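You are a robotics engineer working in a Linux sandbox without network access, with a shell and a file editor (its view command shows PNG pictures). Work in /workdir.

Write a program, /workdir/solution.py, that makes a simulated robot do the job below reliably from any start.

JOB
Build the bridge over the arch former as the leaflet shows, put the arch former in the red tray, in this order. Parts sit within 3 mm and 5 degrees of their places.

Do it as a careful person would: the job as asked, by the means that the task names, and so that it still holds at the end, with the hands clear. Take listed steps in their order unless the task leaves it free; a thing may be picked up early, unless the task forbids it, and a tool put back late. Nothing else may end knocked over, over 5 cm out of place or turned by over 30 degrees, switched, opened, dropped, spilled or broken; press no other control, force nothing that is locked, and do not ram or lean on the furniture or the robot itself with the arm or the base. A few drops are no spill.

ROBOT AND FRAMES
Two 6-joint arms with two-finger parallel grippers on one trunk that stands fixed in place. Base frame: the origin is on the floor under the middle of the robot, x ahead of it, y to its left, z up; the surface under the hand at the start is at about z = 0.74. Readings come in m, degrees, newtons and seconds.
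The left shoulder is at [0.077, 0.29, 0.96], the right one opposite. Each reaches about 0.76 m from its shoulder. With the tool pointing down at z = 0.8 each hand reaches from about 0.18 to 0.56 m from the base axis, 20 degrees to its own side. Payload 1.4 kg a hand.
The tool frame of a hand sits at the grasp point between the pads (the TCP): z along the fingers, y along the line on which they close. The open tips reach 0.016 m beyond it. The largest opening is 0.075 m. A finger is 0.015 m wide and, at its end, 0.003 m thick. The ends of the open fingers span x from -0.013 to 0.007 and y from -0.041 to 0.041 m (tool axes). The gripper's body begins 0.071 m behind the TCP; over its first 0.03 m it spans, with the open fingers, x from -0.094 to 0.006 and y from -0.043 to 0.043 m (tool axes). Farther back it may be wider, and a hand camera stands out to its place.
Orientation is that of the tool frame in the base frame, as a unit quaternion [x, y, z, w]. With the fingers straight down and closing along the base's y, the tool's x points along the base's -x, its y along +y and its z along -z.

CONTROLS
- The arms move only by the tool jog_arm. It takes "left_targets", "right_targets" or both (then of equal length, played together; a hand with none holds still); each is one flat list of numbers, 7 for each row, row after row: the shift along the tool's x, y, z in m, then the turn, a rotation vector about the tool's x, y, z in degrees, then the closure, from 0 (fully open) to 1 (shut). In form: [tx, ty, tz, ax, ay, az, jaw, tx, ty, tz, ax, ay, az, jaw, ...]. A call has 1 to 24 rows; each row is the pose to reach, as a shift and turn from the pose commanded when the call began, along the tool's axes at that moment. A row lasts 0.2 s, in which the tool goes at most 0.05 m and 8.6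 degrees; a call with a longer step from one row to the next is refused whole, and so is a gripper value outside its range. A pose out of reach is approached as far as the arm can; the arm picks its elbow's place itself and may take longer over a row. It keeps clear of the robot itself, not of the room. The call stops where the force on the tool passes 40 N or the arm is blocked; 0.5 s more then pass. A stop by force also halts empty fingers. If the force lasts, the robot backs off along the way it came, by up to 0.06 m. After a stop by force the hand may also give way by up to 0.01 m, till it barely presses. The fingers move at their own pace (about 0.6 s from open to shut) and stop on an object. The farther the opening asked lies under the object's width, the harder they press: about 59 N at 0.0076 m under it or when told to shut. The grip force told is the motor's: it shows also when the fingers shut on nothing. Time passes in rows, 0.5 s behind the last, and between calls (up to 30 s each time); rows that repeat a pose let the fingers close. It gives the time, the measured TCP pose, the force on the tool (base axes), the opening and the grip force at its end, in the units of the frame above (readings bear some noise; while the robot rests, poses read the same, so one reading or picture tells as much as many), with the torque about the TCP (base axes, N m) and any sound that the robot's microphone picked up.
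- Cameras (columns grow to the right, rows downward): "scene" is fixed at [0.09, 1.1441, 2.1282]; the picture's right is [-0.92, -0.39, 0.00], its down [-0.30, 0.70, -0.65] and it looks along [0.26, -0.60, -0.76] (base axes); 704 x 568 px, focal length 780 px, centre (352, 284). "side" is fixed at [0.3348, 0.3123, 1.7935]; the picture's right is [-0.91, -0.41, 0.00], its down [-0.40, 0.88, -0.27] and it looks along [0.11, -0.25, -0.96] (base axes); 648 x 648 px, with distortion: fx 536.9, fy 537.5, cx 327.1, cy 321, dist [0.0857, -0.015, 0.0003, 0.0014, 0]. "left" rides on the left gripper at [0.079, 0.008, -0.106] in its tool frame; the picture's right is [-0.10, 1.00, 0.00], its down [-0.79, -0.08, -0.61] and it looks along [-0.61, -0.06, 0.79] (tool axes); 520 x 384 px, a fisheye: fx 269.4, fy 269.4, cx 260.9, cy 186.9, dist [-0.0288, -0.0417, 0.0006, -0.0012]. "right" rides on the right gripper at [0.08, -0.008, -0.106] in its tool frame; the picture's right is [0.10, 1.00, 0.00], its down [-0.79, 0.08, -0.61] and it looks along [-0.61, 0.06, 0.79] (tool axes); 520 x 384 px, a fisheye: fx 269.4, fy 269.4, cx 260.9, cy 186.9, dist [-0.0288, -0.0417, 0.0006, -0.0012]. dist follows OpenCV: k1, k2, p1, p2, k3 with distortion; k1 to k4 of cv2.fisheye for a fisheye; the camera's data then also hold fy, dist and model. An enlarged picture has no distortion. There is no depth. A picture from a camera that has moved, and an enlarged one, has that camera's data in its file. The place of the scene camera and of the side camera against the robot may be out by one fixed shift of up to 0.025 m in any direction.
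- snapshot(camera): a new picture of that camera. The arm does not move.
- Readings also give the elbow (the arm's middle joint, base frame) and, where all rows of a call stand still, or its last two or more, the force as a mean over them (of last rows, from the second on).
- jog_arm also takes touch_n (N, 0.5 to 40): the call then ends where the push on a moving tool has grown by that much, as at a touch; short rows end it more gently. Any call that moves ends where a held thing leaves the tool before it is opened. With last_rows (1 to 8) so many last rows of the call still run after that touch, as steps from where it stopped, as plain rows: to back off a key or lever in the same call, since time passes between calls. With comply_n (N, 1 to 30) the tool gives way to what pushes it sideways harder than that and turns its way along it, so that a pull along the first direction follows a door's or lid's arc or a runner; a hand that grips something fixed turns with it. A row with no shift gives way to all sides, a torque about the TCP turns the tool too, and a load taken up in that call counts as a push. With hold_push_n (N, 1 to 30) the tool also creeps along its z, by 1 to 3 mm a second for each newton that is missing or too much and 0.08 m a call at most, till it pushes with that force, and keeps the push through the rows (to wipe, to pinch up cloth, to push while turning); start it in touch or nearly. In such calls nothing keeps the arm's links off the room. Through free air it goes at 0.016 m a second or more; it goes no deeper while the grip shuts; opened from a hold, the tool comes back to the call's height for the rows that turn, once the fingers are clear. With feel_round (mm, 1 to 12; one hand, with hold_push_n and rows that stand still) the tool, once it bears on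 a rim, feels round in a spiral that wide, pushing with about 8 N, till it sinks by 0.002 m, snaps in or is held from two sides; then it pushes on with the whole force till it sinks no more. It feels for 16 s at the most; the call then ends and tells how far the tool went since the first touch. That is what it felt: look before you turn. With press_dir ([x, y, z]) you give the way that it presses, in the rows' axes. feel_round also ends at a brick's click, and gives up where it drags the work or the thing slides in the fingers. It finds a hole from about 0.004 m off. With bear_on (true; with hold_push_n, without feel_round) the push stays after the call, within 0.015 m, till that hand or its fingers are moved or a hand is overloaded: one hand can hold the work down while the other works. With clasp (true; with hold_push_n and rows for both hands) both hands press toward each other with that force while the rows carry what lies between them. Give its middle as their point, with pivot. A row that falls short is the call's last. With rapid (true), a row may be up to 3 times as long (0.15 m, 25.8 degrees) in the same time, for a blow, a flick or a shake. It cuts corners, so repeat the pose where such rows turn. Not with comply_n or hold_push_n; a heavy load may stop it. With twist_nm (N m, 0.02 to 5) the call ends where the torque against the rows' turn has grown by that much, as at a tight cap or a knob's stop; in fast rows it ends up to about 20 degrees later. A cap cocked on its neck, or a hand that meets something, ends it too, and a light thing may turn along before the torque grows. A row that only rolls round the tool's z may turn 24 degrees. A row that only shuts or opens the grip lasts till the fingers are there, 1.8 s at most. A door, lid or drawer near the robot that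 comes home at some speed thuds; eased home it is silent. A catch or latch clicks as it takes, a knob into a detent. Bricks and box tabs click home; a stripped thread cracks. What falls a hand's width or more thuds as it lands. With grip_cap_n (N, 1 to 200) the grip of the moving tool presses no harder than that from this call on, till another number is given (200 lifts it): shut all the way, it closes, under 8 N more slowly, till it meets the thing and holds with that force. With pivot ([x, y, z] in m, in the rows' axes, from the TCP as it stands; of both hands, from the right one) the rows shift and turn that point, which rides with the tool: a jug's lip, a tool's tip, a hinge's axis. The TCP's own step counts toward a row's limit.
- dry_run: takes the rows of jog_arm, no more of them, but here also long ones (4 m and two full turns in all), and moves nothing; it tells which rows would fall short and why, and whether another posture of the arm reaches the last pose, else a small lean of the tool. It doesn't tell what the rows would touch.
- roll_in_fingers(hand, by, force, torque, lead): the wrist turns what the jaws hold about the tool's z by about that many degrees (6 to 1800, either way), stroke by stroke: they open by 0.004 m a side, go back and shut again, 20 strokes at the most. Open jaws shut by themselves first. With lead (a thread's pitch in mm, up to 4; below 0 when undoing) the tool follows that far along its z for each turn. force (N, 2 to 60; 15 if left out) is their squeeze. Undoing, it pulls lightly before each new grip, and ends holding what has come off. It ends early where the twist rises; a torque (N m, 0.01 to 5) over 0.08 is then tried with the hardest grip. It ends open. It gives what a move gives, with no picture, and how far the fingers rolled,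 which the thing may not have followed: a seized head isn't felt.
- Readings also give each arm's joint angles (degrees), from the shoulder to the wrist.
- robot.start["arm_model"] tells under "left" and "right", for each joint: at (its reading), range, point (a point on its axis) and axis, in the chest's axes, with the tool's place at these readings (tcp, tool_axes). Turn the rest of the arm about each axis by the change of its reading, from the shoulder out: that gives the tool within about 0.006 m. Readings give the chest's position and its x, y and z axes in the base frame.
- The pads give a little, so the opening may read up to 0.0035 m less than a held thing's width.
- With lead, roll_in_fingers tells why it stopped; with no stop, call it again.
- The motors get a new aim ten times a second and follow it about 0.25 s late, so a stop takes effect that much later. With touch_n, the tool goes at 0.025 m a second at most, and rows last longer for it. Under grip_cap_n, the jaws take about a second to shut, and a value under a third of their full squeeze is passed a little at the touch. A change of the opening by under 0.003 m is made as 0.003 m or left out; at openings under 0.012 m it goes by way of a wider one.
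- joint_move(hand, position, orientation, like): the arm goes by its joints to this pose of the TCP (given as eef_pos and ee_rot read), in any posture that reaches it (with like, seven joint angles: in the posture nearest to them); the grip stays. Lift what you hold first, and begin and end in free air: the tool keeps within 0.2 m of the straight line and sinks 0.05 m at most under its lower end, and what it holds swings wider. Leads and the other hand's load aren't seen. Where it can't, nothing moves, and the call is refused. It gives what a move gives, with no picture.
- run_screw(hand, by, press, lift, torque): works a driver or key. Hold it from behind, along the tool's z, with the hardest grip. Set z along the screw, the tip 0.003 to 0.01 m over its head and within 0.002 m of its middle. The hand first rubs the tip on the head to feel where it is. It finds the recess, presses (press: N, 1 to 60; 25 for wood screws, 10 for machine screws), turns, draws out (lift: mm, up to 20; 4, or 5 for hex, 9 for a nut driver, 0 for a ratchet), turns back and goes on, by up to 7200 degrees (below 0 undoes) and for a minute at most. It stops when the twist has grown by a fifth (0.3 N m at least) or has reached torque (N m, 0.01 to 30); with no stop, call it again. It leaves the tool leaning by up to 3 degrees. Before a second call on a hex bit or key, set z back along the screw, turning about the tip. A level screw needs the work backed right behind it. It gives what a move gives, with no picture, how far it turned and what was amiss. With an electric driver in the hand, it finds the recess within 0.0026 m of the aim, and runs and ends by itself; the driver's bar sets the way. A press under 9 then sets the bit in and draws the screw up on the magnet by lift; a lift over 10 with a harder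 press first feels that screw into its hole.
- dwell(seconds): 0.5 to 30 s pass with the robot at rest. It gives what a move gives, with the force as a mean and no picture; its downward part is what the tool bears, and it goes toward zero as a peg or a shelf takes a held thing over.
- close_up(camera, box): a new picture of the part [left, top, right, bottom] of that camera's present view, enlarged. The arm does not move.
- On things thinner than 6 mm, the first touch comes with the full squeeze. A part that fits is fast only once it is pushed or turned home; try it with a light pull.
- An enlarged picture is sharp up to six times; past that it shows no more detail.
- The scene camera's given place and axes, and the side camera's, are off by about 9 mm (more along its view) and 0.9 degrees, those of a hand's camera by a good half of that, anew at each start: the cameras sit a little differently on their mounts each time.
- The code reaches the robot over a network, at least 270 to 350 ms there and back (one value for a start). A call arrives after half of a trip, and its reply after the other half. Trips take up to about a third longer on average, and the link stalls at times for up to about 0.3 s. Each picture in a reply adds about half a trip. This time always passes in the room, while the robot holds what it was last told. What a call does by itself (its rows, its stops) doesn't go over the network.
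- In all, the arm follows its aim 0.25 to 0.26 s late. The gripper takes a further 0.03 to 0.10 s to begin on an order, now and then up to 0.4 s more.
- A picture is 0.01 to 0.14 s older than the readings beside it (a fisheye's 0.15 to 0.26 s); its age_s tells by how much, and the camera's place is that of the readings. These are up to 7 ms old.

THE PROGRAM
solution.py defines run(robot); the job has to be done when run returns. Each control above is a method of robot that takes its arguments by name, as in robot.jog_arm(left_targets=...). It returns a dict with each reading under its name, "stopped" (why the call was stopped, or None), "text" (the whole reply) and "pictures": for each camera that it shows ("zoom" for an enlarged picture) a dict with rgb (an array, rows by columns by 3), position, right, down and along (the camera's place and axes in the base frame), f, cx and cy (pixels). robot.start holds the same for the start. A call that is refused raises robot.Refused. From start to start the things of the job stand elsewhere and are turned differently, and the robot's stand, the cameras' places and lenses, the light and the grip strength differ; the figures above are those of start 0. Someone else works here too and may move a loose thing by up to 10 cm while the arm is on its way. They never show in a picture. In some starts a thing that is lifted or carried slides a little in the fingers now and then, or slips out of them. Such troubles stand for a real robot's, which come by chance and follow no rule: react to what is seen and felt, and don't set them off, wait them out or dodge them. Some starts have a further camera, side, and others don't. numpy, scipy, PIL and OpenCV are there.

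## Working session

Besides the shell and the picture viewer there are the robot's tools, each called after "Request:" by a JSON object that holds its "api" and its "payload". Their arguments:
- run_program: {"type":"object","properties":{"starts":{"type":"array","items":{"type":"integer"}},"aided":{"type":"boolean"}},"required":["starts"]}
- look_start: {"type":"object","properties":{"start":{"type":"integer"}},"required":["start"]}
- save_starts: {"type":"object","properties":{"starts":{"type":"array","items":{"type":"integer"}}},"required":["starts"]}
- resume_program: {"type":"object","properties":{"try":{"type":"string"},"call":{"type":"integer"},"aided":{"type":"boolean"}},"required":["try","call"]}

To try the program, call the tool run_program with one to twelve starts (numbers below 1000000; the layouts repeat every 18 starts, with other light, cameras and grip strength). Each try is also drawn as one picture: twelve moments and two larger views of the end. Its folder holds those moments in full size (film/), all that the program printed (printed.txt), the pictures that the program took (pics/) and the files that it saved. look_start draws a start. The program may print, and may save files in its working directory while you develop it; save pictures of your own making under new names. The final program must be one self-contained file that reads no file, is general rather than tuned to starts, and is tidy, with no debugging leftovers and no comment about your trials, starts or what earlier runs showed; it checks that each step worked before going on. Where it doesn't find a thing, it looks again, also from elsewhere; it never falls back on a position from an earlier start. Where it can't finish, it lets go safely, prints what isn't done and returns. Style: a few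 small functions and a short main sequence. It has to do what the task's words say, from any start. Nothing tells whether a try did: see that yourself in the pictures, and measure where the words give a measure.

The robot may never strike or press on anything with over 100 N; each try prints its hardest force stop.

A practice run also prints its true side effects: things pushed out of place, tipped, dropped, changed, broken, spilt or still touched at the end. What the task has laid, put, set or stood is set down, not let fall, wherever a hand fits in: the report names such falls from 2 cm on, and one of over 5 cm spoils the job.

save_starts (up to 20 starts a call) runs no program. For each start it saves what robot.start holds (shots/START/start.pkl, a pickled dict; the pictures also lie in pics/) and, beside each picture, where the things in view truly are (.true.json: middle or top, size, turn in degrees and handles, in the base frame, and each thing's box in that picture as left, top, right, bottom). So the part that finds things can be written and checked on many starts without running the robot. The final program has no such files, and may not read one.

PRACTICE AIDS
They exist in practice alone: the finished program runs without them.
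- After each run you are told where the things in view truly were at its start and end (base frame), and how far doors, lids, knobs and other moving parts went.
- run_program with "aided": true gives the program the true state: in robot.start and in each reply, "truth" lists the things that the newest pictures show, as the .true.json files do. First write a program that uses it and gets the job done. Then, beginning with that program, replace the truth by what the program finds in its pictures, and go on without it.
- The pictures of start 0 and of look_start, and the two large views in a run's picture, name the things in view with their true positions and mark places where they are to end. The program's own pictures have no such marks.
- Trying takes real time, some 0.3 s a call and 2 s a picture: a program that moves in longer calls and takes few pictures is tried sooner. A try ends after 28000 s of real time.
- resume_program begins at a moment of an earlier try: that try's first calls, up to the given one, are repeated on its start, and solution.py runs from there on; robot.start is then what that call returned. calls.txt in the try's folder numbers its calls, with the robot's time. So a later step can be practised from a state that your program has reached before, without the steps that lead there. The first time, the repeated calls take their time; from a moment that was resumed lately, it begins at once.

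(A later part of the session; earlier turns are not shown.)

```bash
cd /workdir && cat src/d_arm.py src/f_plan.py
```

```text
# ---------------------------------------------------------------- the arms

LIMITS = np.array([[-100, 64], [-88, 118], [31, 175], [-88, 88], [2, 178], [-118, 118]])
UPPER_ARM, FOREARM, FOREARM_BEND = 264, np.hypot(245, 60), np.degrees(np.arctan2(60, 245))
DOWN = turn(Y, 180)              # fingers down, camera towards the robot
HAND = DOWN @ shift(44, 0, 166.3)
AHEAD = np.array([0.0, 30, 97, 53, 90, 0])
OPEN = 75.0


def frames(side, q):
    """The six joints' frames and the tool's, for joint angles in degrees."""
    q = np.moveaxis(q, -1, 0)
    links = [shift(60, 300 * side, 960) @ turn(Z, -side * q[0]), shift(20) @ turn(Y, q[1]),
             shift(z=UPPER_ARM) @ turn(Y, q[2] - 90), shift(245, 0, 60) @ turn(Y, q[3] - 90),
             shift(z=-74) @ turn(X, side * (q[4] - 90)), turn(Z, side * q[5]), HAND]
    return list(itertools.accumulate(links, np.matmul))


def joint_angles(side, T):
    """The joint angles for tool poses, and how many mm these stay short of full stretch."""
    T = T @ inv(HAND)
    x, y, z = np.moveaxis(T[..., :3, 3] / MM - [60, 300 * side, 960], -1, 0)
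    heading = np.arctan2(y, x) / DEG
    M = turn(Z, -heading) @ T
    pitch, roll, spin = np.arctan2(M[..., 0, 2], M[..., 2, 2]), np.arcsin(-M[..., 1, 2].clip(-1, 1)), np.arctan2(M[..., 1, 0], M[..., 1, 1])
    out, up = np.hypot(x, y) - 20 + 74 * np.sin(pitch), z + 74 * np.cos(pitch)
    stretch = np.hypot(out, up)
    bend = np.arccos(((stretch ** 2 - UPPER_ARM ** 2 - FOREARM ** 2) / (2 * UPPER_ARM * FOREARM)).clip(-1, 1))
    shoulder = (np.arctan2(out, up) - np.arctan2(FOREARM * np.sin(bend), UPPER_ARM + FOREARM * np.cos(bend))) / DEG
    elbow = bend / DEG + FOREARM_BEND
    q = np.stack([-side * heading, shoulder, elbow, pitch / DEG + 180 - shoulder - elbow,
                  side * roll / DEG + 90, side * spin / DEG], -1)
    return q, UPPER_ARM + FOREARM - stretch


def levers(side, q):
    """The joints' places and axes, and the tool's place."""
    F = np.stack(frames(side, q), -3)
    axes = F[..., :6, :3, :3] @ np.array([-side * Z, Y, Y, Y, side * X, side * Z])[..., None]
    return F[..., :6, :3, 3], axes[..., 0], F[..., 6:, :3, 3]


def weight_torques(side, q):
    """Roughly what the arm's own weight puts on each joint, in N m."""
    at, axes, tool = levers(side, q)
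    centres = np.concatenate([(at[..., 1:3, :] + at[..., 2:4, :]) / 2, at[..., 4:5, :], 0.6 * at[..., 4:5, :] + 0.4 * tool], -2)
    weights = np.array([12, 10, 8, 7]) * (np.arange(6)[:, None] <= [1, 2, 3, 5])
    return (np.cross(Z, weights @ centres - weights.sum(1)[:, None] * at) * axes).sum(-1)


def joint_step(side, q, step):
    """The change of the joint angles that, to first order, shifts the tool by a step in mm."""
    at, axes, tool = levers(side, q)
    J = np.concatenate([np.cross(axes, tool - at), axes], -1)
    return np.linalg.solve(J @ np.swapaxes(J, -1, -2) + 1e-4 * np.eye(6), J[..., :3] @ step[..., None] * MM)[..., 0] / DEG


def picture_pose(picture):
    u, _, v = np.linalg.svd(np.array([picture["right"], picture["down"], picture["along"]]).T)
    return pose(picture["position"], u @ v)


class Arm:
    """One arm. It learns how far its tool and camera truly lie from the readings, and is steered in true poses."""

    # The errors: shift of the base (mm), joint offsets (degrees), joint sag (degrees per N m), step of the camera on its mount.
    BASE, OFFSET, SAG, MOUNT = slice(0, 3), slice(3, 9), slice(9, 15), slice(15, 21)
    USUAL = np.r_[[0] * 9, 0, 0.05, 0.1, 0.5, 0.5, 0, [0] * 6]
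    DOUBT = np.array([40, 40, 2, 1.5, 1.5, 1.5, 4, 4, 4, 0.01, 0.1, 0.15, 0.3, 0.4, 0.1, 6, 6, 6, 0.7, 0.7, 0.7])
    DRIFT = np.r_[[0.3] * 3, [0.03] * 6, [0] * 12]

    def __init__(self, robot, name):
        self.robot, self.name, self.side = robot, name, 1 if name == "left" else -1
        self.errors, self.covariance = self.USUAL.copy(), np.diag(self.DOUBT ** 2)
        self.lens = robot.start["pictures"][name]
        self.take(robot.dwell(seconds=0.5))
        self.aim, self.opening = self.read, OPEN
        self.part, self.held = None, None            # what it holds, and that part's pose in the tool frame
        self.given_mount = inv(self.read) @ picture_pose(robot.snapshot(camera=name)["pictures"][name])

    def take(self, reply):
        self.read = pose(reply[self.name + "_eef_pos"], Rotation.from_quat(reply[self.name + "_ee_rot"]).as_matrix())
        self.width, self.force = reply[self.name + "_grip_width"] / MM, np.array(reply[self.name + "_force"])

    def bent(self, q, errors):
        return q + errors[..., self.OFFSET] + errors[..., self.SAG] * weight_torques(self.side, q)

    def trim(self, errors):
        """The shift in mm by which the joints make up for their offsets, so that the fingertips read true straight ahead."""
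        return between(frames(self.side, self.bent(AHEAD, errors))[-1], frames(self.side, AHEAD)[-1])[..., :3]

    def true_pose(self, read, errors):
        q = joint_angles(self.side, read)[0]
        true = self.bent(q, errors)
        true += joint_step(self.side, true, self.trim(errors))
        return moved(read @ inv(frames(self.side, q)[-1]) @ frames(self.side, true)[-1], errors[..., self.BASE])

    @property
    def tool(self):
        return self.true_pose(self.read, self.errors)

    @property
    def mount(self):
        return moved(self.given_mount, self.errors[self.MOUNT])

    def stretch(self, T):
        """For true poses: the joint readings but for the sag, the true joint angles, and the mm left to the end of reach.

        Near full stretch the elbow cannot make up the trim, and the force reading runs wild.
        """
        true, true_short = joint_angles(self.side, moved(T, -self.errors[self.BASE]))
        q, short = joint_angles(self.side, moved(T, -self.errors[self.BASE] - self.trim(self.errors)))
        outward = short - true_short
        least = np.maximum(6, abs(outward) / 2 + 1)
        spare = true_short - (2 * least - outward) ** 2 / (4 * least)
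        true_short = true_short - np.minimum(spare, 0)
        short = (true_short + outward + np.sqrt(np.maximum(true_short * (true_short + 2 * outward), 0))) / 2
        elbow = FOREARM_BEND + 2 * np.arccos(1 - short / (UPPER_ARM + FOREARM)) / DEG
        q[..., 1:4] += (elbow - q[..., 2])[..., None] * [-0.49, 1, -0.51]
        return q - self.errors[self.OFFSET], true, spare

    def room(self, T):
        """How many degrees or mm the true poses T leave to the joints' limits and to the end of reach."""
        *q, spare = self.stretch(T)
        inside = np.minimum(np.array(q) - LIMITS[:, 0] + [0, 0, 99, 0, 0, 0], LIMITS[:, 1] - np.array(q))
        return np.minimum(spare, inside.min((0, -1)) - 1)

    def joints(self, T):
        """The joint readings that put the tool truly at T, or as near as they can."""
        aim = T
        for _ in range(3):
            q = self.stretch(aim)[0]
            q = np.clip(q - self.errors[self.SAG] * weight_torques(self.side, q), *LIMITS.T)
            aim = moved(aim, between(self.true_pose(frames(self.side, q)[-1], self.errors), T)[..., :3].clip(-4, 4))
        return q

    def learn(self, predict, fit):
        """Kalman update of the errors from a fit; predict tells for given errors where its shape should have shown."""
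        noise = np.linalg.inv(fit.information + np.eye(6) * 1e-4) + np.diag([0.2, 0.2, 0.2, 0.05, 0.05, 0.05]) ** 2
        errors, self.covariance = self.errors, self.covariance + np.diag(self.DRIFT ** 2)
        for _ in range(3):
            steps = between(fit.T, predict(errors + np.vstack([np.zeros(21), np.eye(21) * 0.01])))
            H = (steps[1:] - steps[0]).T / 0.01
            play = H[:, self.OFFSET] * 0.1
            gain = self.covariance @ H.T @ np.linalg.inv(H @ self.covariance @ H.T + noise + play @ play.T)
            errors = self.errors + gain @ (H @ (errors - self.errors) - steps[0])
        self.errors, self.covariance = errors, self.covariance - gain @ H @ self.covariance

    def learn_landmark(self, T, fit):
        read = self.read
        self.learn(lambda e: fit.view.T @ inv(self.true_pose(read, e) @ moved(self.given_mount, e[:, self.MOUNT])) @ T, fit)

    def learn_mount(self, fit):
        self.learn(lambda e: fit.view.T @ inv(moved(self.given_mount, e[:, self.MOUNT])), fit)

    def body(self, T, width, load=()):
        """The hand at the pose T, with what it carries (bodies in the tool frame)."""
        pitch = frames(self.side, joint_angles(self.side, T)[0])[3] @ shift(z=-74)
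        return Body.joined([Body.joined([*fingers(width), PALM, CAMERA, *load]).at(T), WRIST.at(pitch)])

    def trunk_room(self, T):
        """How many mm the hand's camera and its body stay beyond the zone round the trunk that the robot keeps free."""
        ahead = apply(T, np.array([[120, 0, -140], [-20, 0, -60]]) * MM)[..., 0] / MM - self.errors[0] - self.trim(self.errors)[0]
        return (ahead - [135, 240]).min(-1)

    def blockers(self):
        return [body.at(self.tool) for body in fingers(self.width) + [PALM]]

    def look(self, points, border=12):
        """An enlarged picture of the points."""
        lens = self.lens
        K = np.array([[lens["f"], 0, lens["cx"]], [0, lens["fy"], lens["cy"]], [0, 0, 1]])
        seen = apply(inv(self.tool @ self.mount), points)
        seen[:, 2] = np.maximum(seen[:, 2], MM)
        pixels = cv2.fisheye.projectPoints(seen[None], np.zeros(3), np.zeros(3), K, np.array(lens["dist"]))[0][0]
        frame = np.array([lens["cx"], lens["cy"]]) + np.array([[-180], [180]])
        low, high = np.clip([pixels.min(0) - border, pixels.max(0) + border], *frame)
        half = max((high - low).max() / 2, 45)
        middle = np.clip((low + high) / 2, frame[0] + half, frame[1] - half)
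        part = np.r_[middle - half, middle + half].round().astype(int).tolist()
        for _ in range(4):       # a picture lags behind its readings, so it only counts once the arm is at rest
            picture = self.robot.close_up(camera=self.name, box=part)["pictures"]["zoom"]
            before, self.read = self.read, picture_pose(picture) @ inv(self.given_mount)
            if max(apart(before, self.read) * np.array([1, 3])) < 0.5:
                break
            trace("restless", between(before, self.read))
        return View(picture, self.tool @ self.mount)

    def play(self, poses, openings, touching=False, **options):
        """Sends poses (as read) and openings (mm) as rows; gives the reason if the robot stopped.

        Rows count from the commanded pose, which the robot does not tell: `aim` tracks it, and in free air the readings correct it.
        """
        openings = np.broadcast_to(openings, len(poses))
        for first in range(0, len(poses), 24):
            part = slice(first, first + 24)
            steps = between(np.eye(4), inv(self.aim) @ poses[part]) * [MM, MM, MM, 1, 1, 1]
            rows = np.column_stack([steps, np.clip(1 - openings[part] / OPEN, 0, 1)])
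            reply = self.robot.jog_arm(**{self.name + "_targets": rows.ravel().tolist()}, **options)
            self.take(reply)
            self.aim, self.opening = poses[part][-1], openings[part][-1]
            if reply["stopped"] or "out of reach" in reply["text"]:
                self.aim = self.read
                return reply["stopped"] or "out of reach"
        lag = between(self.aim, self.read)
        if not touching:
            if max(abs(lag * [1, 1, 1, 3, 3, 3])) > 2:
                trace("LAG", lag, len(poses), joint_angles(self.side, self.aim)[0].round())
            self.aim = moved(self.aim, lag / 2)

    def follow(self, waypoints, pace=44.0, **options):
        """Goes by the joints through the waypoints (joint angles), at most `pace` mm a row, and eases in and out."""
        path = [joint_angles(self.side, self.aim)[0], *waypoints]
        fine = np.vstack([path[0]] + [np.linspace(a, b, 41)[1:] for a, b in zip(path, path[1:])])
        T = frames(self.side, fine)[-1]
        distance, angle = apart(T[:-1], T[1:])
        rows = np.max([distance / pace, angle / min(7.5, pace / 2), abs(np.diff(fine, axis=0)).max(1) / min(8, pace)], 0)
        way = np.r_[0, np.cumsum(rows + 1e-6)]
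        speed = np.minimum(np.arange(1, way[-1] + 4.5), np.arange(1, way[-1] + 4.5)[::-1] * 0.75 - 0.75).clip(0, 3)
        marks = np.cumsum(speed) / speed.sum() * way[-1]
        q = np.column_stack([np.interp(marks, way, joint) for joint in fine.T])
        return self.play(frames(self.side, q)[-1], self.opening, **options)

    def move(self, T, pace=10.0, **options):
        """Goes straight to the true pose T."""
        here = self.true_pose(self.aim, self.errors)
        return self.follow(self.joints(moved(here, np.outer(np.arange(1, 7) / 6, between(here, T)))), pace, **options)

    def grip(self, opening, rows=1, **options):
        return self.play(np.repeat(self.aim[None], rows, 0), np.linspace(self.opening, opening, rows + 1)[1:], **options)


# ---------------------------------------------------------------- ways to hold, lay down and fit the parts

class Part:
    def __init__(self, kind, T):
        self.kind, self.shape, self.T, self.site = kind, SHAPES[kind], T, None

    @property
    def body(self):
        return self.shape.body.at(self.T)

    @property
    def middle(self):
        return apply(self.T, self.shape.middle)


# Pairs of faces to grip: the closing axis, the width, the points for the fingertips, and a cost.
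GRIPS = {
    "former": [(Y, 22, [(-42, 0, 11), (-60, 0, 11), (-72, 0, 11)], 1), (X, 40, [(0, 0, 40), (0, 28, 30), (0, -28, 30)], 0)],
    "abutment": [(X, 44, [(0, 3, 19), (0, 12, 24)], 0), (Y, 65.4, [(0, 0, 15)], 5), (Z, 39.2, [(0, 0, 19.6)], 3)],
    "stone": [(X, 44, [(0, 0, 11), (0, 0, 15)], 0), (Z, 26.4, [(0, 0, 13.2), (8, 0, 13.2)], 2), (Y, 31, [(0, 0, 18), (0, 0, 22.5)], 4)],
    "pier": [(X, 44, [(0, 0, 32), (0, 0, 42)], 0.5), (Y, 25.8, [(0, 0, 30), (0, 0, 42)], 0)],
    "deck": [(X, 50, [(0, y, z) for y in (-90, -60, -30, 30, 60, 90) for z in (4, 7)], 0)],
    "lamp": [(X, 13.6, [(0, 0, 45)], 0), (X, 17.4, [(0, 0, 5)], 3)],
}
# The ways a part can lie, as the direction in its own frame that points down.
RESTS = {
    "former": [-Z, X],
    "abutment": [-Z, X, -X, Y, -Y, (0, -0.45, 0.89), (0, -0.29, 0.96)],
    "stone": [-Z, Z, (0, 0.987, -0.161), X],
    "pier": [-Z, X, Y],
    "deck": [-Z],
    "lamp": [-Z, (1, 0, 0.035)],
    "tray": [-Z],
    "plate": [-Z],
}
GRIPS["keystone"], RESTS["keystone"] = GRIPS["stone"], RESTS["stone"]
SPARE = 16.0                     # how much wider than a part the fingers open round it


def symmetries(kind):
    return turn(Z, np.arange(0, 360, {"former": 360, "abutment": 360, "lamp": 22.5}.get(kind, 180)))


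def resting(kind, down):
    """The pose of a part that lies with this direction down, its middle over the origin."""
    T = pose(rotation=Rotation.align_vectors([-Z], [down])[0].as_matrix())
    x, y, _ = apply(T, SHAPES[kind].middle)
    return pose((-x, -y, -apply(T, SHAPES[kind].body.corners)[:, 2].min())) @ T


@functools.cache
def grasps(kind):
    """Tool poses in a part's frame, with their widths and costs."""
    found = []
    for axis, width, points, cost in GRIPS[kind]:
        onto = turn(Z, 90) if axis is X else turn(X, 90) if axis is Z else np.eye(4)
        for (rank, point), lean, flip in itertools.product(enumerate(points), range(0, 360, 6), (0, 180)):
            G = shift(*point) @ onto @ turn(Y, lean) @ turn(Z, flip) @ DOWN @ shift(2, 0, -16)
            hand = Body.joined(fingers(width + 6) + [PALM, CAMERA]).at(G)
            if hand.gap(SHAPES[kind].body) > 0.9:
                off_middle = np.linalg.norm(np.cross(axis, shift(*point)[:3, 3] - SHAPES[kind].middle)) / MM
                found.append((G, width, cost + off_middle / 30))
    return tuple(map(np.array, zip(*found)))


def upward(T):
    """The direction in which the open fingers of a hand at T slide off a part."""
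    return unit(Z - T[2, 1] * T[:3, 1])


def twisted(part, degrees):
    """The pose that the part takes when fingers that close askew by this much square it up."""
    middle = pose(part.middle)
    return middle @ turn(Z, degrees) @ inv(middle) @ part.T


class Move:
    """A part taken up with one grasp (its index among `grasps`) and put down at `goal`."""

    def __init__(self, arm, part, twist, symmetry, index):
        self.arm, self.part, self.twist, self.symmetry = arm, part, twist, symmetry
        self.grasp, self.width = grasps(part.kind)[0][index], grasps(part.kind)[1][index]
        self.opening = OPEN if twist else min(OPEN, self.width + SPARE)
        self.goal, self.last, self.in_the_way, self.hands = None, False, [], []

    @property
    def tool(self):
        return twisted(self.part, self.twist) @ self.symmetry @ self.grasp


class Planner:
    """Finds the cheapest way from some parts to some goals, over regrasps on the table where no single grasp does it."""

    HAND_CORNERS = np.vstack([b.corners for b in fingers(50) + [PALM, CAMERA]])
    REGRASP, CLEARING = 10.0, 25.0

    def __init__(self, arms, fixed, loose):
        self.arms, self.loose = arms, loose
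        bodies = [fixed] + [part.body for part in loose]
        self.obstacles = Body.joined(bodies)
        self.first_solid = np.cumsum([0] + [len(b.corner_counts) for b in bodies[:-1]])

    def reach_costs(self, kind, poses):
        """For each pose of the part, the cost of each arm's grasps as far as reach and the table's top decide it."""
        G, _, base = grasps(kind)
        up = np.einsum("ni,gij->ngj", poses[:, 2], G)
        lowest = functools.reduce(np.minimum, (up[..., :3] @ corner for corner in self.HAND_CORNERS)) + up[..., 3]
        n, g = np.nonzero((lowest > TABLE_Z + MM) & (up[..., 2] < 0.1) & (abs(up[..., 1]) < 0.4))
        T = poses[n] @ G[g]
        costs = np.full((len(poses), len(self.arms), len(G)), np.inf)
        for a, arm in enumerate(self.arms):
            room = np.minimum(arm.room(T), arm.room(shift(z=20) @ T) + 1)
            awkward = 0.3 * np.clip(9 - room, 0, None) + 2 * (1 + T[:, 2, 2]) + 3 * np.clip(-T[:, 2, 0], 0, None) ** 2
            awkward += 0.5 * np.clip(5 - arm.trunk_room(T), 0, None)
            costs[n, a, g] = np.where(room > 2, base[g] + awkward, np.inf)
        return costs.reshape(len(poses), -1)

    def crowding(self, hand, part):
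        """The cost of the hand being where it is, and the loose parts that would have to go first."""
        gaps = np.minimum.reduceat(hand.gaps(self.obstacles), self.first_solid)
        others = [(gap, other) for gap, other in zip(gaps[1:], self.loose) if other is not part]
        in_the_way = [other for gap, other in others if gap < 3]
        tightest = min([gaps[0] + 3] + [gap for gap, _ in others if gap >= 3])
        return np.inf if gaps[0] < 1 else 0.6 * max(0, 9 - tightest) + self.CLEARING * len(in_the_way), in_the_way

    def first_move(self, parts, goals, goal_costs, stages, twists=(0,)):
        kind = parts[0].kind
        G, widths, _ = grasps(kind)
        starts = list(itertools.product(parts, twists, symmetries(kind)))
        poses = np.concatenate([[twisted(part, twist) @ S for part, twist, S in starts], goals, stages])
        costs = self.reach_costs(kind, poses)
        at_start, at_goal, at_stage = np.split(costs, np.cumsum([len(starts), len(goals)]))
        at_start += np.array([[abs(twist)] for _, twist, _ in starts])
        at_goal += goal_costs[:, None]
        checked = {}
        while way := self.cheapest(at_start, at_goal, at_stage):
            (start, k), (goal, _) = way[:2]
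            move = Move(self.arms[k // len(G)], *starts[start], k % len(G))
            if all(key in checked for key in way):
                move.goal, move.last = poses[goal], len(way) == 2
                move.hands = [checked[key][0] for key in way]
                move.in_the_way = [other for key in way for other in checked[key][1]]
                return move
            for node, k in set(way) - set(checked):
                arm, g = self.arms[k // len(G)], k % len(G)
                opening = move.opening if node == start else min(OPEN, widths[g] + SPARE)
                hand = arm.body(poses[node] @ G[g], [widths[g], opening])
                extra, in_the_way = self.crowding(hand, move.part)
                if node == start and move.twist and arm.body(move.tool, OPEN).gap(move.part.body) < 2:
                    extra = np.inf
                costs[node, k] += extra
                checked[node, k] = hand, in_the_way

    def cheapest(self, at_start, at_goal, at_stage):
        """The (pose, grasp) pairs at which the part is taken up and put down on the cheapest way."""
        holding, lying = [at_goal.min(0)], []
        for _ in range(3 if len(at_stage) else 0):
            if (at_start + holding[-1]).min() < self.REGRASP * len(holding):
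                break
            lying.append(self.REGRASP + (at_stage + holding[-1]).min(1))
            holding.append((at_stage + lying[-1][:, None]).min(0))
        totals = np.array([at_start + h for h in holding])
        if not np.isfinite(totals.min()):
            return None
        regrasps, start, k = np.unravel_index(totals.argmin(), totals.shape)
        way = [(start, k)]
        for level in reversed(range(regrasps)):
            stage = (at_stage[:, k] + lying[level]).argmin()
            node = len(at_start) + len(at_goal) + stage
            way.append((node, k))
            k = (at_stage[stage] + holding[level]).argmin()
            way.append((node, k))
        return way + [(len(at_start) + at_goal[:, k].argmin(), k)]
```

```bash
cd /workdir && cat src/g_cell.py src/h_hands.py
```

```text
# ---------------------------------------------------------------- the table and what is known to stand on it

CELL = 4.0                       # mm, the grain of maps of the table


def footprint(body, origin, size):
    """A map, with rows along y, of where the body's lower solids stand."""
    cells = np.zeros(size, np.uint8)
    for solid in body.solids():
        if solid[:, 2].min() < TABLE_Z + 70 * MM:
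            cv2.fillConvexPoly(cells, cv2.convexHull(((solid[:, :2] / MM - origin) / CELL).round().astype(np.int32)), 1)
    return cells


class Cell:
    def __init__(self, robot):
        self.arms = [Arm(robot, name) for name in ("left", "right")]
        self.plate, self.parts = None, []

    def of_kind(self, kind):
        return [part for part in self.parts if part.kind == kind]

    def loose(self):
        return [part for part in self.parts if part.site is None and part.kind != "tray"]

    def fixed(self):
        """The table, the leaflet behind the plate, the tray and the bridge as far as it stands."""
        bodies = [TABLE]
        if self.plate:
            bodies += [self.plate.body, LEAFLET.at(self.plate.T)]
        return Body.joined(bodies + [part.body for part in self.parts if part not in self.loose()])

    def bodies(self, without=None):
        return [part.body for part in [self.plate] + self.parts if part and part is not without]

    def bridge(self):
        """The plate with all that is built on it, as one shape."""
        built = [part for part in self.parts if part.site is not None]
        solids = [(colour, apply(inv(self.plate.T) @ part.T, corners) / MM)
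                  for part in [self.plate] + built for colour, corners in part.shape.solids]
        return Shape(solids, self.plate.shape.lines)

    def stages(self, part, avoid=(), rests=1, count=10):
        """Roomy poses for laying the part down on the table: some well-spread ones for each way that it may lie."""
        x0, y0, _ = self.plate.T[:3, 3] / MM
        x, y = np.meshgrid(np.arange(max(x0 - 280, 220), 620, CELL), np.arange(y0 - 460, y0 + 460, CELL))
        taken = footprint(Body.joined(self.bodies(without=part) + list(avoid)), (x[0, 0], y[0, 0]), x.shape)
        room = cv2.distanceTransform(1 - taken, cv2.DIST_L2, 3) * CELL
        stages = []
        for down, yaw in itertools.product(RESTS[part.kind][:rests], range(0, 360, 15)):
            T = turn(Z, yaw) @ resting(part.kind, down)
            least = cv2.erode(room, footprint(part.shape.body.at(T), (-38 * CELL, -38 * CELL), (77, 77)), borderValue=0)
            merit = np.where(least > 14, np.minimum(least, 50) - abs(y - y0) / 25 - abs(x - 400) / 25, -np.inf)
            for _ in range(count):
                if np.isfinite(merit.max()):
                    best = np.unravel_index(merit.argmax(), merit.shape)
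                    stages.append(shift(x[best], y[best], TABLE_Z / MM) @ T)
                    merit[np.hypot(x - x[best], y - y[best]) < 70] = -np.inf
        return np.reshape(stages, (-1, 4, 4))


# ---------------------------------------------------------------- going about, taking up and letting go

HEADROOM = Body.of(box((100, 1300), (-1000, 1000), (640, TABLE_Z / MM + 60)))
RAISE = np.array([0, -1, 0, 1, 0, 0])
LYING = (5, 5, 1.5, 0.7, 0.7, 5)                  # how far a part on the table may be from where it was last seen


def travel(cell, arm, T):
    """Takes the hand to T by the joints, as high as it needs to keep clear of all things."""
    for other in cell.arms:
        if other is not arm:
            park(cell, other)
    go(cell, arm, T)


def go(cell, arm, T):
    obstacles = Body.joined([HEADROOM, LEAFLET.at(cell.plate.T), *cell.bodies(without=arm.part)] if cell.plate else [HEADROOM])
    load = [arm.part.shape.body.at(arm.held)] if arm.part else []
    start, end = joint_angles(arm.side, arm.aim)[0], arm.joints(T)

    @functools.cache
    def leg(a, b):
        far = apart(*frames(arm.side, np.array([a, b]))[-1])
        length = far[0] + 2 * far[1]
        q = np.linspace(a, b, int(length / 25) + 3)
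        gaps = [arm.body(tool, arm.width, load).gap(obstacles) for tool in arm.true_pose(frames(arm.side, q)[-1], arm.errors)]
        cramped = np.clip(-arm.trunk_room(frames(arm.side, q)[-1]), 0, None)
        return length * (1 + np.mean(np.clip(25 - np.array(gaps), 0, None) ** 2 + cramped ** 2) / 10)

    def raised(q, degrees):
        return tuple(np.clip(q + RAISE * degrees, *LIMITS.T))

    ways = [[tuple(start), raised(start, a), raised(end, b), tuple(end)] for a, b in itertools.product((0, 6, 13, 24), repeat=2)]
    if stopped := arm.follow(min(ways, key=lambda way: sum(map(leg, way, way[1:])))[1:]):
        raise Trouble(f"the {arm.name} arm was stopped on its way: {stopped}")


def parking(arm):
    return shift(290, 500 * arm.side, 1000) @ turn(Z, 40 * arm.side) @ DOWN


def park(cell, arm):
    if apart(arm.tool, parking(arm))[0] > 60:
        go(cell, arm, parking(arm))


def backed(T, distance):
    return pose(upward(T) * distance * MM) @ T


def find_again(cell, arm, part, spread=LYING):
    """Updates a lying part's pose from a close look; tells whether it was there."""
    fit = Fit(part.shape, part.T, arm.look(part.body.corners, 25), spread, arm.blockers() + cell.bodies(without=part))
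    note("lying", part, fit)
    if fit.score > 0.45:
        part.T = fit.T
    return fit.score > 0.45


def check_hold(cell, arm, width, points=()):
    """Measures how the held part sits in the fingers; gives the picture, which shows the points too."""
    part = arm.part
    view = arm.look(np.vstack([part.shape.body.at(arm.tool @ arm.held).corners, *points]), 20)
    if abs(arm.width - width) > 4:
        raise Trouble(f"the {part.kind} is not in the fingers: they are {arm.width:.0f} mm apart")
    for spread in ((1.5, 1.5), (5, 8)):
        fit = Fit(part.shape, arm.tool @ arm.held, view, spread, arm.blockers() + cell.bodies(without=part))
        note("held", part, fit)
        if fit.score > 0.55:
            break
    if fit.score < 0.4:
        raise Trouble(f"the {part.kind} does not show in the fingers")
    part.T, arm.held = fit.T, inv(arm.tool) @ fit.T
    return view


def close_on(cell, move):
    """Brings the fingers round the part and shuts them. Gives False where the part turns out to lie otherwise than planned."""
    arm, part, planned = move.arm, move.part, move.tool
    travel(cell, arm, backed(move.tool, 50))
    arm.grip(move.opening)
    for distance in (16, 0):
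        if not find_again(cell, arm, part):
            raise Trouble(f"the {part.kind} is not where it was seen")
        if (np.array(apart(planned, move.tool)) > 6).any():
            return False
        if arm.move(backed(move.tool, distance), pace=8 if distance else 4) or apart(arm.tool, backed(move.tool, distance))[0] > 4:
            raise Trouble(f"the fingers met something on their way to the {part.kind}")
    arm.grip(0, touching=True)
    arm.part, arm.held = part, inv(arm.tool) @ move.tool @ inv(move.grasp)
    return True


def let_go(arm, opening):
    """Opens the fingers and lifts them clear."""
    arm.grip(opening, rows=4, touching=True)
    arm.part = None
    arm.move(backed(arm.tool, 45), pace=6)


def lay_down(cell, move):
    """Lays the held part on the table or in the tray."""
    arm = move.arm
    travel(cell, arm, shift(z=40) @ move.goal @ inv(arm.held))
    check_hold(cell, arm, move.width)
    arm.move(shift(z=8) @ move.goal @ inv(arm.held), pace=8)
    arm.move(shift(z=-0.5) @ move.goal @ inv(arm.held), pace=3, touching=True)
    move.part.T = move.goal
    let_go(arm, move.opening)
```

```bash
cd /workdir && cat src/i_find.py
```

```text
# ---------------------------------------------------------------- finding things

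KIT = {"tray": 1, "deck": 1, "former": 1, "abutment": 2, "pier": 2, "keystone": 1, "stone": 6, "lamp": 1}     # large things first
TRUST = 0.52


def colour_maps(view):
    """Where each of the kit's colours shows, judged against the grey of the table."""
    image = np.log(cv2.GaussianBlur(view.image, (0, 0), 1) + 2)
    pale = image[(np.ptp(image, axis=2) < 0.25) & (image[..., 1] >= np.percentile(image[..., 1], 60))]
    red, green, blue = np.moveaxis(image - (np.median(pale, 0) if len(pale) else 0), -1, 0)
    warm, cool, dark = red - green, blue - green, ndimage.grey_closing(green, 101) - green
    return {"tan": (warm - cool > 0.09) & (warm > -0.02) & (warm < 0.22), "orange": (warm > 0.2) & (cool < -0.4),
            "red": (warm > 0.45) & (cool > -0.4), "grey": (warm - cool < 0.07) & (abs(warm) < 0.12) & (dark > 0.2),
            "slate": (abs(warm) < 0.2) & (abs(cool) < 0.25) & (dark > 0.7), "bottle": (warm < -0.05) & (green < -0.35),
            "green": warm < -0.08}


def silhouette(view, solids, margin=0):
    mask = np.zeros(view.image.shape[:2], np.uint8)
    for solid in solids:
        pixels, depth = view.project(solid)
        if depth.min() > 0.01:
            cv2.fillConvexPoly(mask, cv2.convexHull(pixels.round().astype(np.int32)), 1)
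    return cv2.dilate(mask, np.ones((2 * margin + 1,) * 2, np.uint8)) > 0


class Search:
    """The search for one kind of thing in a wide picture, among the known bodies."""

    UNSEEN = 0.3                 # what a point counts that is covered or outside the picture

    def __init__(self, view, kind, known):
        self.view, self.shape, self.known = view, SHAPES[kind], known
        self.colour = self.shape.solids[0][0]
        self.inside = np.vstack([corners.mean(0) + share * (corners[::len(corners) // 8] - corners.mean(0))
                                 for own, corners in self.shape.solids[:2] if own == self.colour for share in (0.8, 0.45)])
        self.covered = silhouette(view, [solid for body in known for solid in body.solids()
                                         if solid[:, 2].max() > PLATE_Z + 2 * MM or kind == "lamp"], 3)
        self.coloured = np.where(self.covered, self.UNSEEN, colour_maps(view)[self.colour])
        edges = cv2.Canny(cv2.GaussianBlur(view.image, (0, 0), 1.2).astype(np.uint8), 12, 30)
        self.to_edge = cv2.distanceTransform(255 - edges, cv2.DIST_L2, 3)

    def sample(self, picture, points, beyond):
        u, v = np.moveaxis(self.view.project(points)[0].round().astype(int), -1, 0)
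        within = (u >= 0) & (v >= 0) & (u < self.view.size[0]) & (v < self.view.size[1])
        return np.where(within, picture[v * within, u * within], beyond)

    def rim(self, rest):
        """Points along the edges that show from above."""
        shape = self.shape
        upper = (np.maximum(shape.left @ rest[2, :3], shape.right @ rest[2, :3]) > 0.7) & ~shape.smooth
        marks = np.r_[0, np.cumsum(np.linalg.norm(shape.end - shape.start, axis=1)[upper] ** 0.5)]
        ends = np.stack([shape.start[upper], shape.end[upper]], 1).reshape(-1, 3)
        return np.column_stack([np.interp(np.linspace(0, marks[-1], 32), np.repeat(marks, 2)[1:-1], end) for end in ends.T])

    def guesses(self, rest, area, yaws):
        """Poses of the thing, lying as `rest` somewhere in the area (mm), that suit the colours and edges, with their merits."""
        radius = np.ptp(self.shape.body.corners, axis=0).max() / 2 / MM
        step = np.clip(radius / 9, 3, 7)
        places = shift(*np.meshgrid(np.arange(*area[0], step), np.arange(*area[1], step)))[..., :3, 3].reshape(-1, 3)
        middles = places + apply(rest, self.shape.middle)
        scale = MM * self.view.f / self.view.project(middles)[1]
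        likely = (self.sample(self.coloured, middles, 0) == 1) & (self.sample(self.to_edge, middles, 0) < radius * scale)
        places, blur, rim = places[likely, None], step * scale[likely, None], self.rim(rest)
        for T in turn(Z, np.arange(*yaws, step / radius / DEG)) @ rest:
            colour = self.sample(self.coloured, places + apply(T, self.inside), self.UNSEEN).mean(1)
            good = colour > 0.55
            merits = colour[good] + np.exp(-(self.sample(self.to_edge, places[good] + apply(T, rim), 99) / blur[good]) ** 2).mean(1)
            yield pose(places[good, 0][merits > 1.1]) @ T, merits[merits > 1.1]

    def fits(self, ways, spread, count):
        """Fits of the best guesses that differ from each other."""
        poses, merits = map(np.concatenate, zip(*(guess for way in ways for guess in self.guesses(*way))))
        corners = apply(poses, self.inside[:8])
        for _ in range(count):
            if merits.any():
                best = merits.argmax()
                merits[np.linalg.norm(corners - corners[best], axis=2).max(1) < 14 * MM] = 0
                yield Fit(self.shape, poses[best].copy(), self.view, spread, self.known)

    def evidence(self, T):
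        """How well the colour fills the silhouette at T and ends with it, times the share of it that shows; and that share."""
        share = np.mean(self.sample(self.covered, apply(T, self.inside), True) == 0)
        own, others = ([apply(T, corners) for colour, corners in self.shape.solids if (colour == self.colour) == same] for same in (1, 0))
        inside = silhouette(self.view, own) & ~silhouette(self.view, others) & ~self.covered
        ring = silhouette(self.view, own + others, 8) & ~silhouette(self.view, own + others, 2) & ~self.covered
        if not (inside.any() and ring.any()):
            return 0.0, 0.0
        shadows = 0.4 if self.colour == "grey" else 0        # they have the colour of the grey parts
        return share * (self.coloured[inside].mean() - max(0, self.coloured[ring].mean() - shadows)), share


def finds(searches, ways, spread, count):
    """Fits from each picture, the most trusted first; trust needs clear edges there and the right colours in all pictures."""
    def trust(fit):
        evidence, share = np.sum([search.evidence(fit.T) for search in searches], 0)
        return np.sqrt(fit.score * max(0, evidence) / (share + 0.3))
    return sorted(((trust(fit), fit) for search in searches for fit in search.fits(ways, spread, count)), key=lambda find: -find[0])


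def look_over(cell, arm, target, lean=0, yaw=0, roll=0, distance=330):
    """Takes the hand camera to where it sees the target (mm) ahead of the fingers."""
    leans, backs = np.meshgrid(lean + np.arange(-15, 41, 5), np.arange(0, 200, 20))
    R = turn(X, -arm.side * roll) @ turn(Y, -leans.ravel()) @ turn(Z, -arm.side * yaw) @ DOWN
    sight = R[:, :3, :3] @ [-np.sin(18 * DEG), 0, np.cos(18 * DEG)]
    T = shift(-backs.ravel()) @ pose((target - sight * distance) * MM) @ R @ pose(-arm.mount[:3, 3])
    lack = np.maximum.reduce([15 - arm.room(T), 10 - arm.trunk_room(T), 880 - T[:, 2, 3] / MM]).clip(0)
    travel(cell, arm, T[np.argmin(10 * lack + abs(leans.ravel() - lean) + backs.ravel() / 2)])


def wide_view(arm):
    return arm.look(apply(arm.tool @ arm.mount, box((-1, 1), (-1, 1), [1])))


def find_plate(cell, arm):
    for x, y, yaw in ((530, -40, 10), (530, 200, 0), (530, -280, 0), (400, 0, 30), (650, 0, 30)):
        look_over(cell, arm, (x, y, TABLE_Z / MM), 15, yaw, distance=420)
        way = shift(z=PLATE_Z / MM), ((300, 800), (-500, 500)), (-20, 20)
        for trust, fit in finds([Search(wide_view(arm), "plate", arm.blockers())], [way], (15, 3), 6):
            if trust > 0.3 and fit.score > 0.5:
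                note(f"found {trust:.2f}", Part("plate", fit.T), fit)
                return fit
    raise Trouble("the plate does not show")


def calibrate(cell, arm):
    """Learns the camera's place on the hand from the fingers, and the arm's errors from the plate."""
    for opening in (45, OPEN):
        arm.grip(opening)
        view = arm.look(apply(arm.tool, box((-40, 6), (-45, 45), (-25, 16)) * MM))
        view.T = arm.mount
        fit = Fit(finger_outline(arm.width), np.eye(4), view, (np.sqrt(arm.covariance[15, 15]) + 0.3, 0.5))
        trace("finger", round(fit.score, 2))
        if fit.score > 0.5:
            arm.learn_mount(fit)
    fit = find_plate(cell, arm)
    cell.plate = cell.plate or Part("plate", pose([*fit.T[:2, 3], PLATE_Z]))
    arm.learn_landmark(cell.plate.T, fit)
    target, sightings = cell.plate.middle / MM, 0
    for lean, yaw, roll in ((15, 0, 0), (25, 45, 0), (20, 65, 30), (45, 20, -15), (20, -70, 10), (10, -30, -15)):
        look_over(cell, arm, target, lean, yaw, roll, distance=270)
        fit = best_fit(cell.plate.shape, cell.plate.T, arm.look(cell.plate.body.corners), (4, 1), arm.blockers())
        note("plate", cell.plate, fit)
        if fit.score > 0.38:
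            arm.learn_landmark(cell.plate.T, fit)
            sightings += 1
    if sightings < 3:
        raise Trouble(f"the {arm.name} hand's camera does not see the plate well")
    trace("errors", arm.errors, arm.trim(arm.errors))


def ways_to_lie(kind, plate, thorough):
    """Where and how to search for a kind of part: on the table or on the plate; the former also half on both."""
    x, y, _ = plate[:3, 3] / MM
    table, top = ((x - 300, x + 170), (y - 620, y + 620)), ((x - 95, x + 45), (y - 150, y + 150))
    downs = RESTS[kind][:None if thorough else 1]
    tilted = [(0.23 * np.cos(a), 0.23 * np.sin(a), -1) for a in np.arange(0, 360, 45) * DEG] if kind == "former" else []
    return [(shift(z=z / MM) @ resting(kind, down), area, (0, 360 / len(symmetries(kind)) if down is downs[0] else 360))
            for z, area, options in ((TABLE_Z, table, downs + tilted), (PLATE_Z, top, downs)) for down in options]


def identify(cell, views, thorough):
    """Fills the cell's list of parts from wide pictures; gives the kinds of which some are missing."""
    cell.parts = [part for part in cell.parts if part.site is not None]
    for kind, count in KIT.items():
        ways, spread = ways_to_lie(kind, cell.plate.T, thorough), (5, 5) if kind == "former" else LYING
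        wanted = count - len(cell.of_kind(kind))
        searches = [Search(view, kind, hand + cell.bodies()) for view, hand in views if wanted]
        for trust, fit in finds(searches, ways, spread, 2 * wanted + 3):
            part, eye = Part(kind, fit.T), fit.view.T[:3, 3]
            seen_already = any(other.body.hides((2 * part.middle - eye)[None], eye)[0] for other in cell.of_kind(kind))
            overlaps = any(part.body.gap(other.body) < -5 for other in cell.parts)
            if trust > TRUST and len(cell.of_kind(kind)) < count and not seen_already and not overlaps:
                note(f"found {trust:.2f}", part, fit)
                cell.parts.append(part)
            elif not seen_already and not overlaps:
                trace("runner-up", kind, f"{trust:.2f}")
                break
    return [kind for kind, count in KIT.items() if len(cell.of_kind(kind)) < count]


def survey(cell):
    """Finds the tray and all parts that are not built in; looks again from elsewhere while some are missing."""
    views = []
    for stations in ([(-200, 130, 0, 0), (-20, 130, 15, 0), (-20, 390, 15, 0), (-200, 390, 0, 0)],
                     [(-170, 20, 0, -40), (60, 60, 30, 30), (60, 300, 20, -30), (-60, 520, 5, 30), (-200, 500, 0, -50), (-170, 260, 0, 50)]):
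        for arm in cell.arms:
            for x, y, lean, yaw in stations:
                look_over(cell, arm, cell.plate.T[:3, 3] / MM + [x, y * arm.side, -16], lean, yaw)
                views.append((wide_view(arm), arm.blockers()))
            park(cell, arm)
        missing = identify(cell, views, thorough=False) and identify(cell, views, thorough=True)
        if not missing:
            return
        trace("MISSING", missing)
    raise Trouble(f"not found: {', '.join(missing)}")
```

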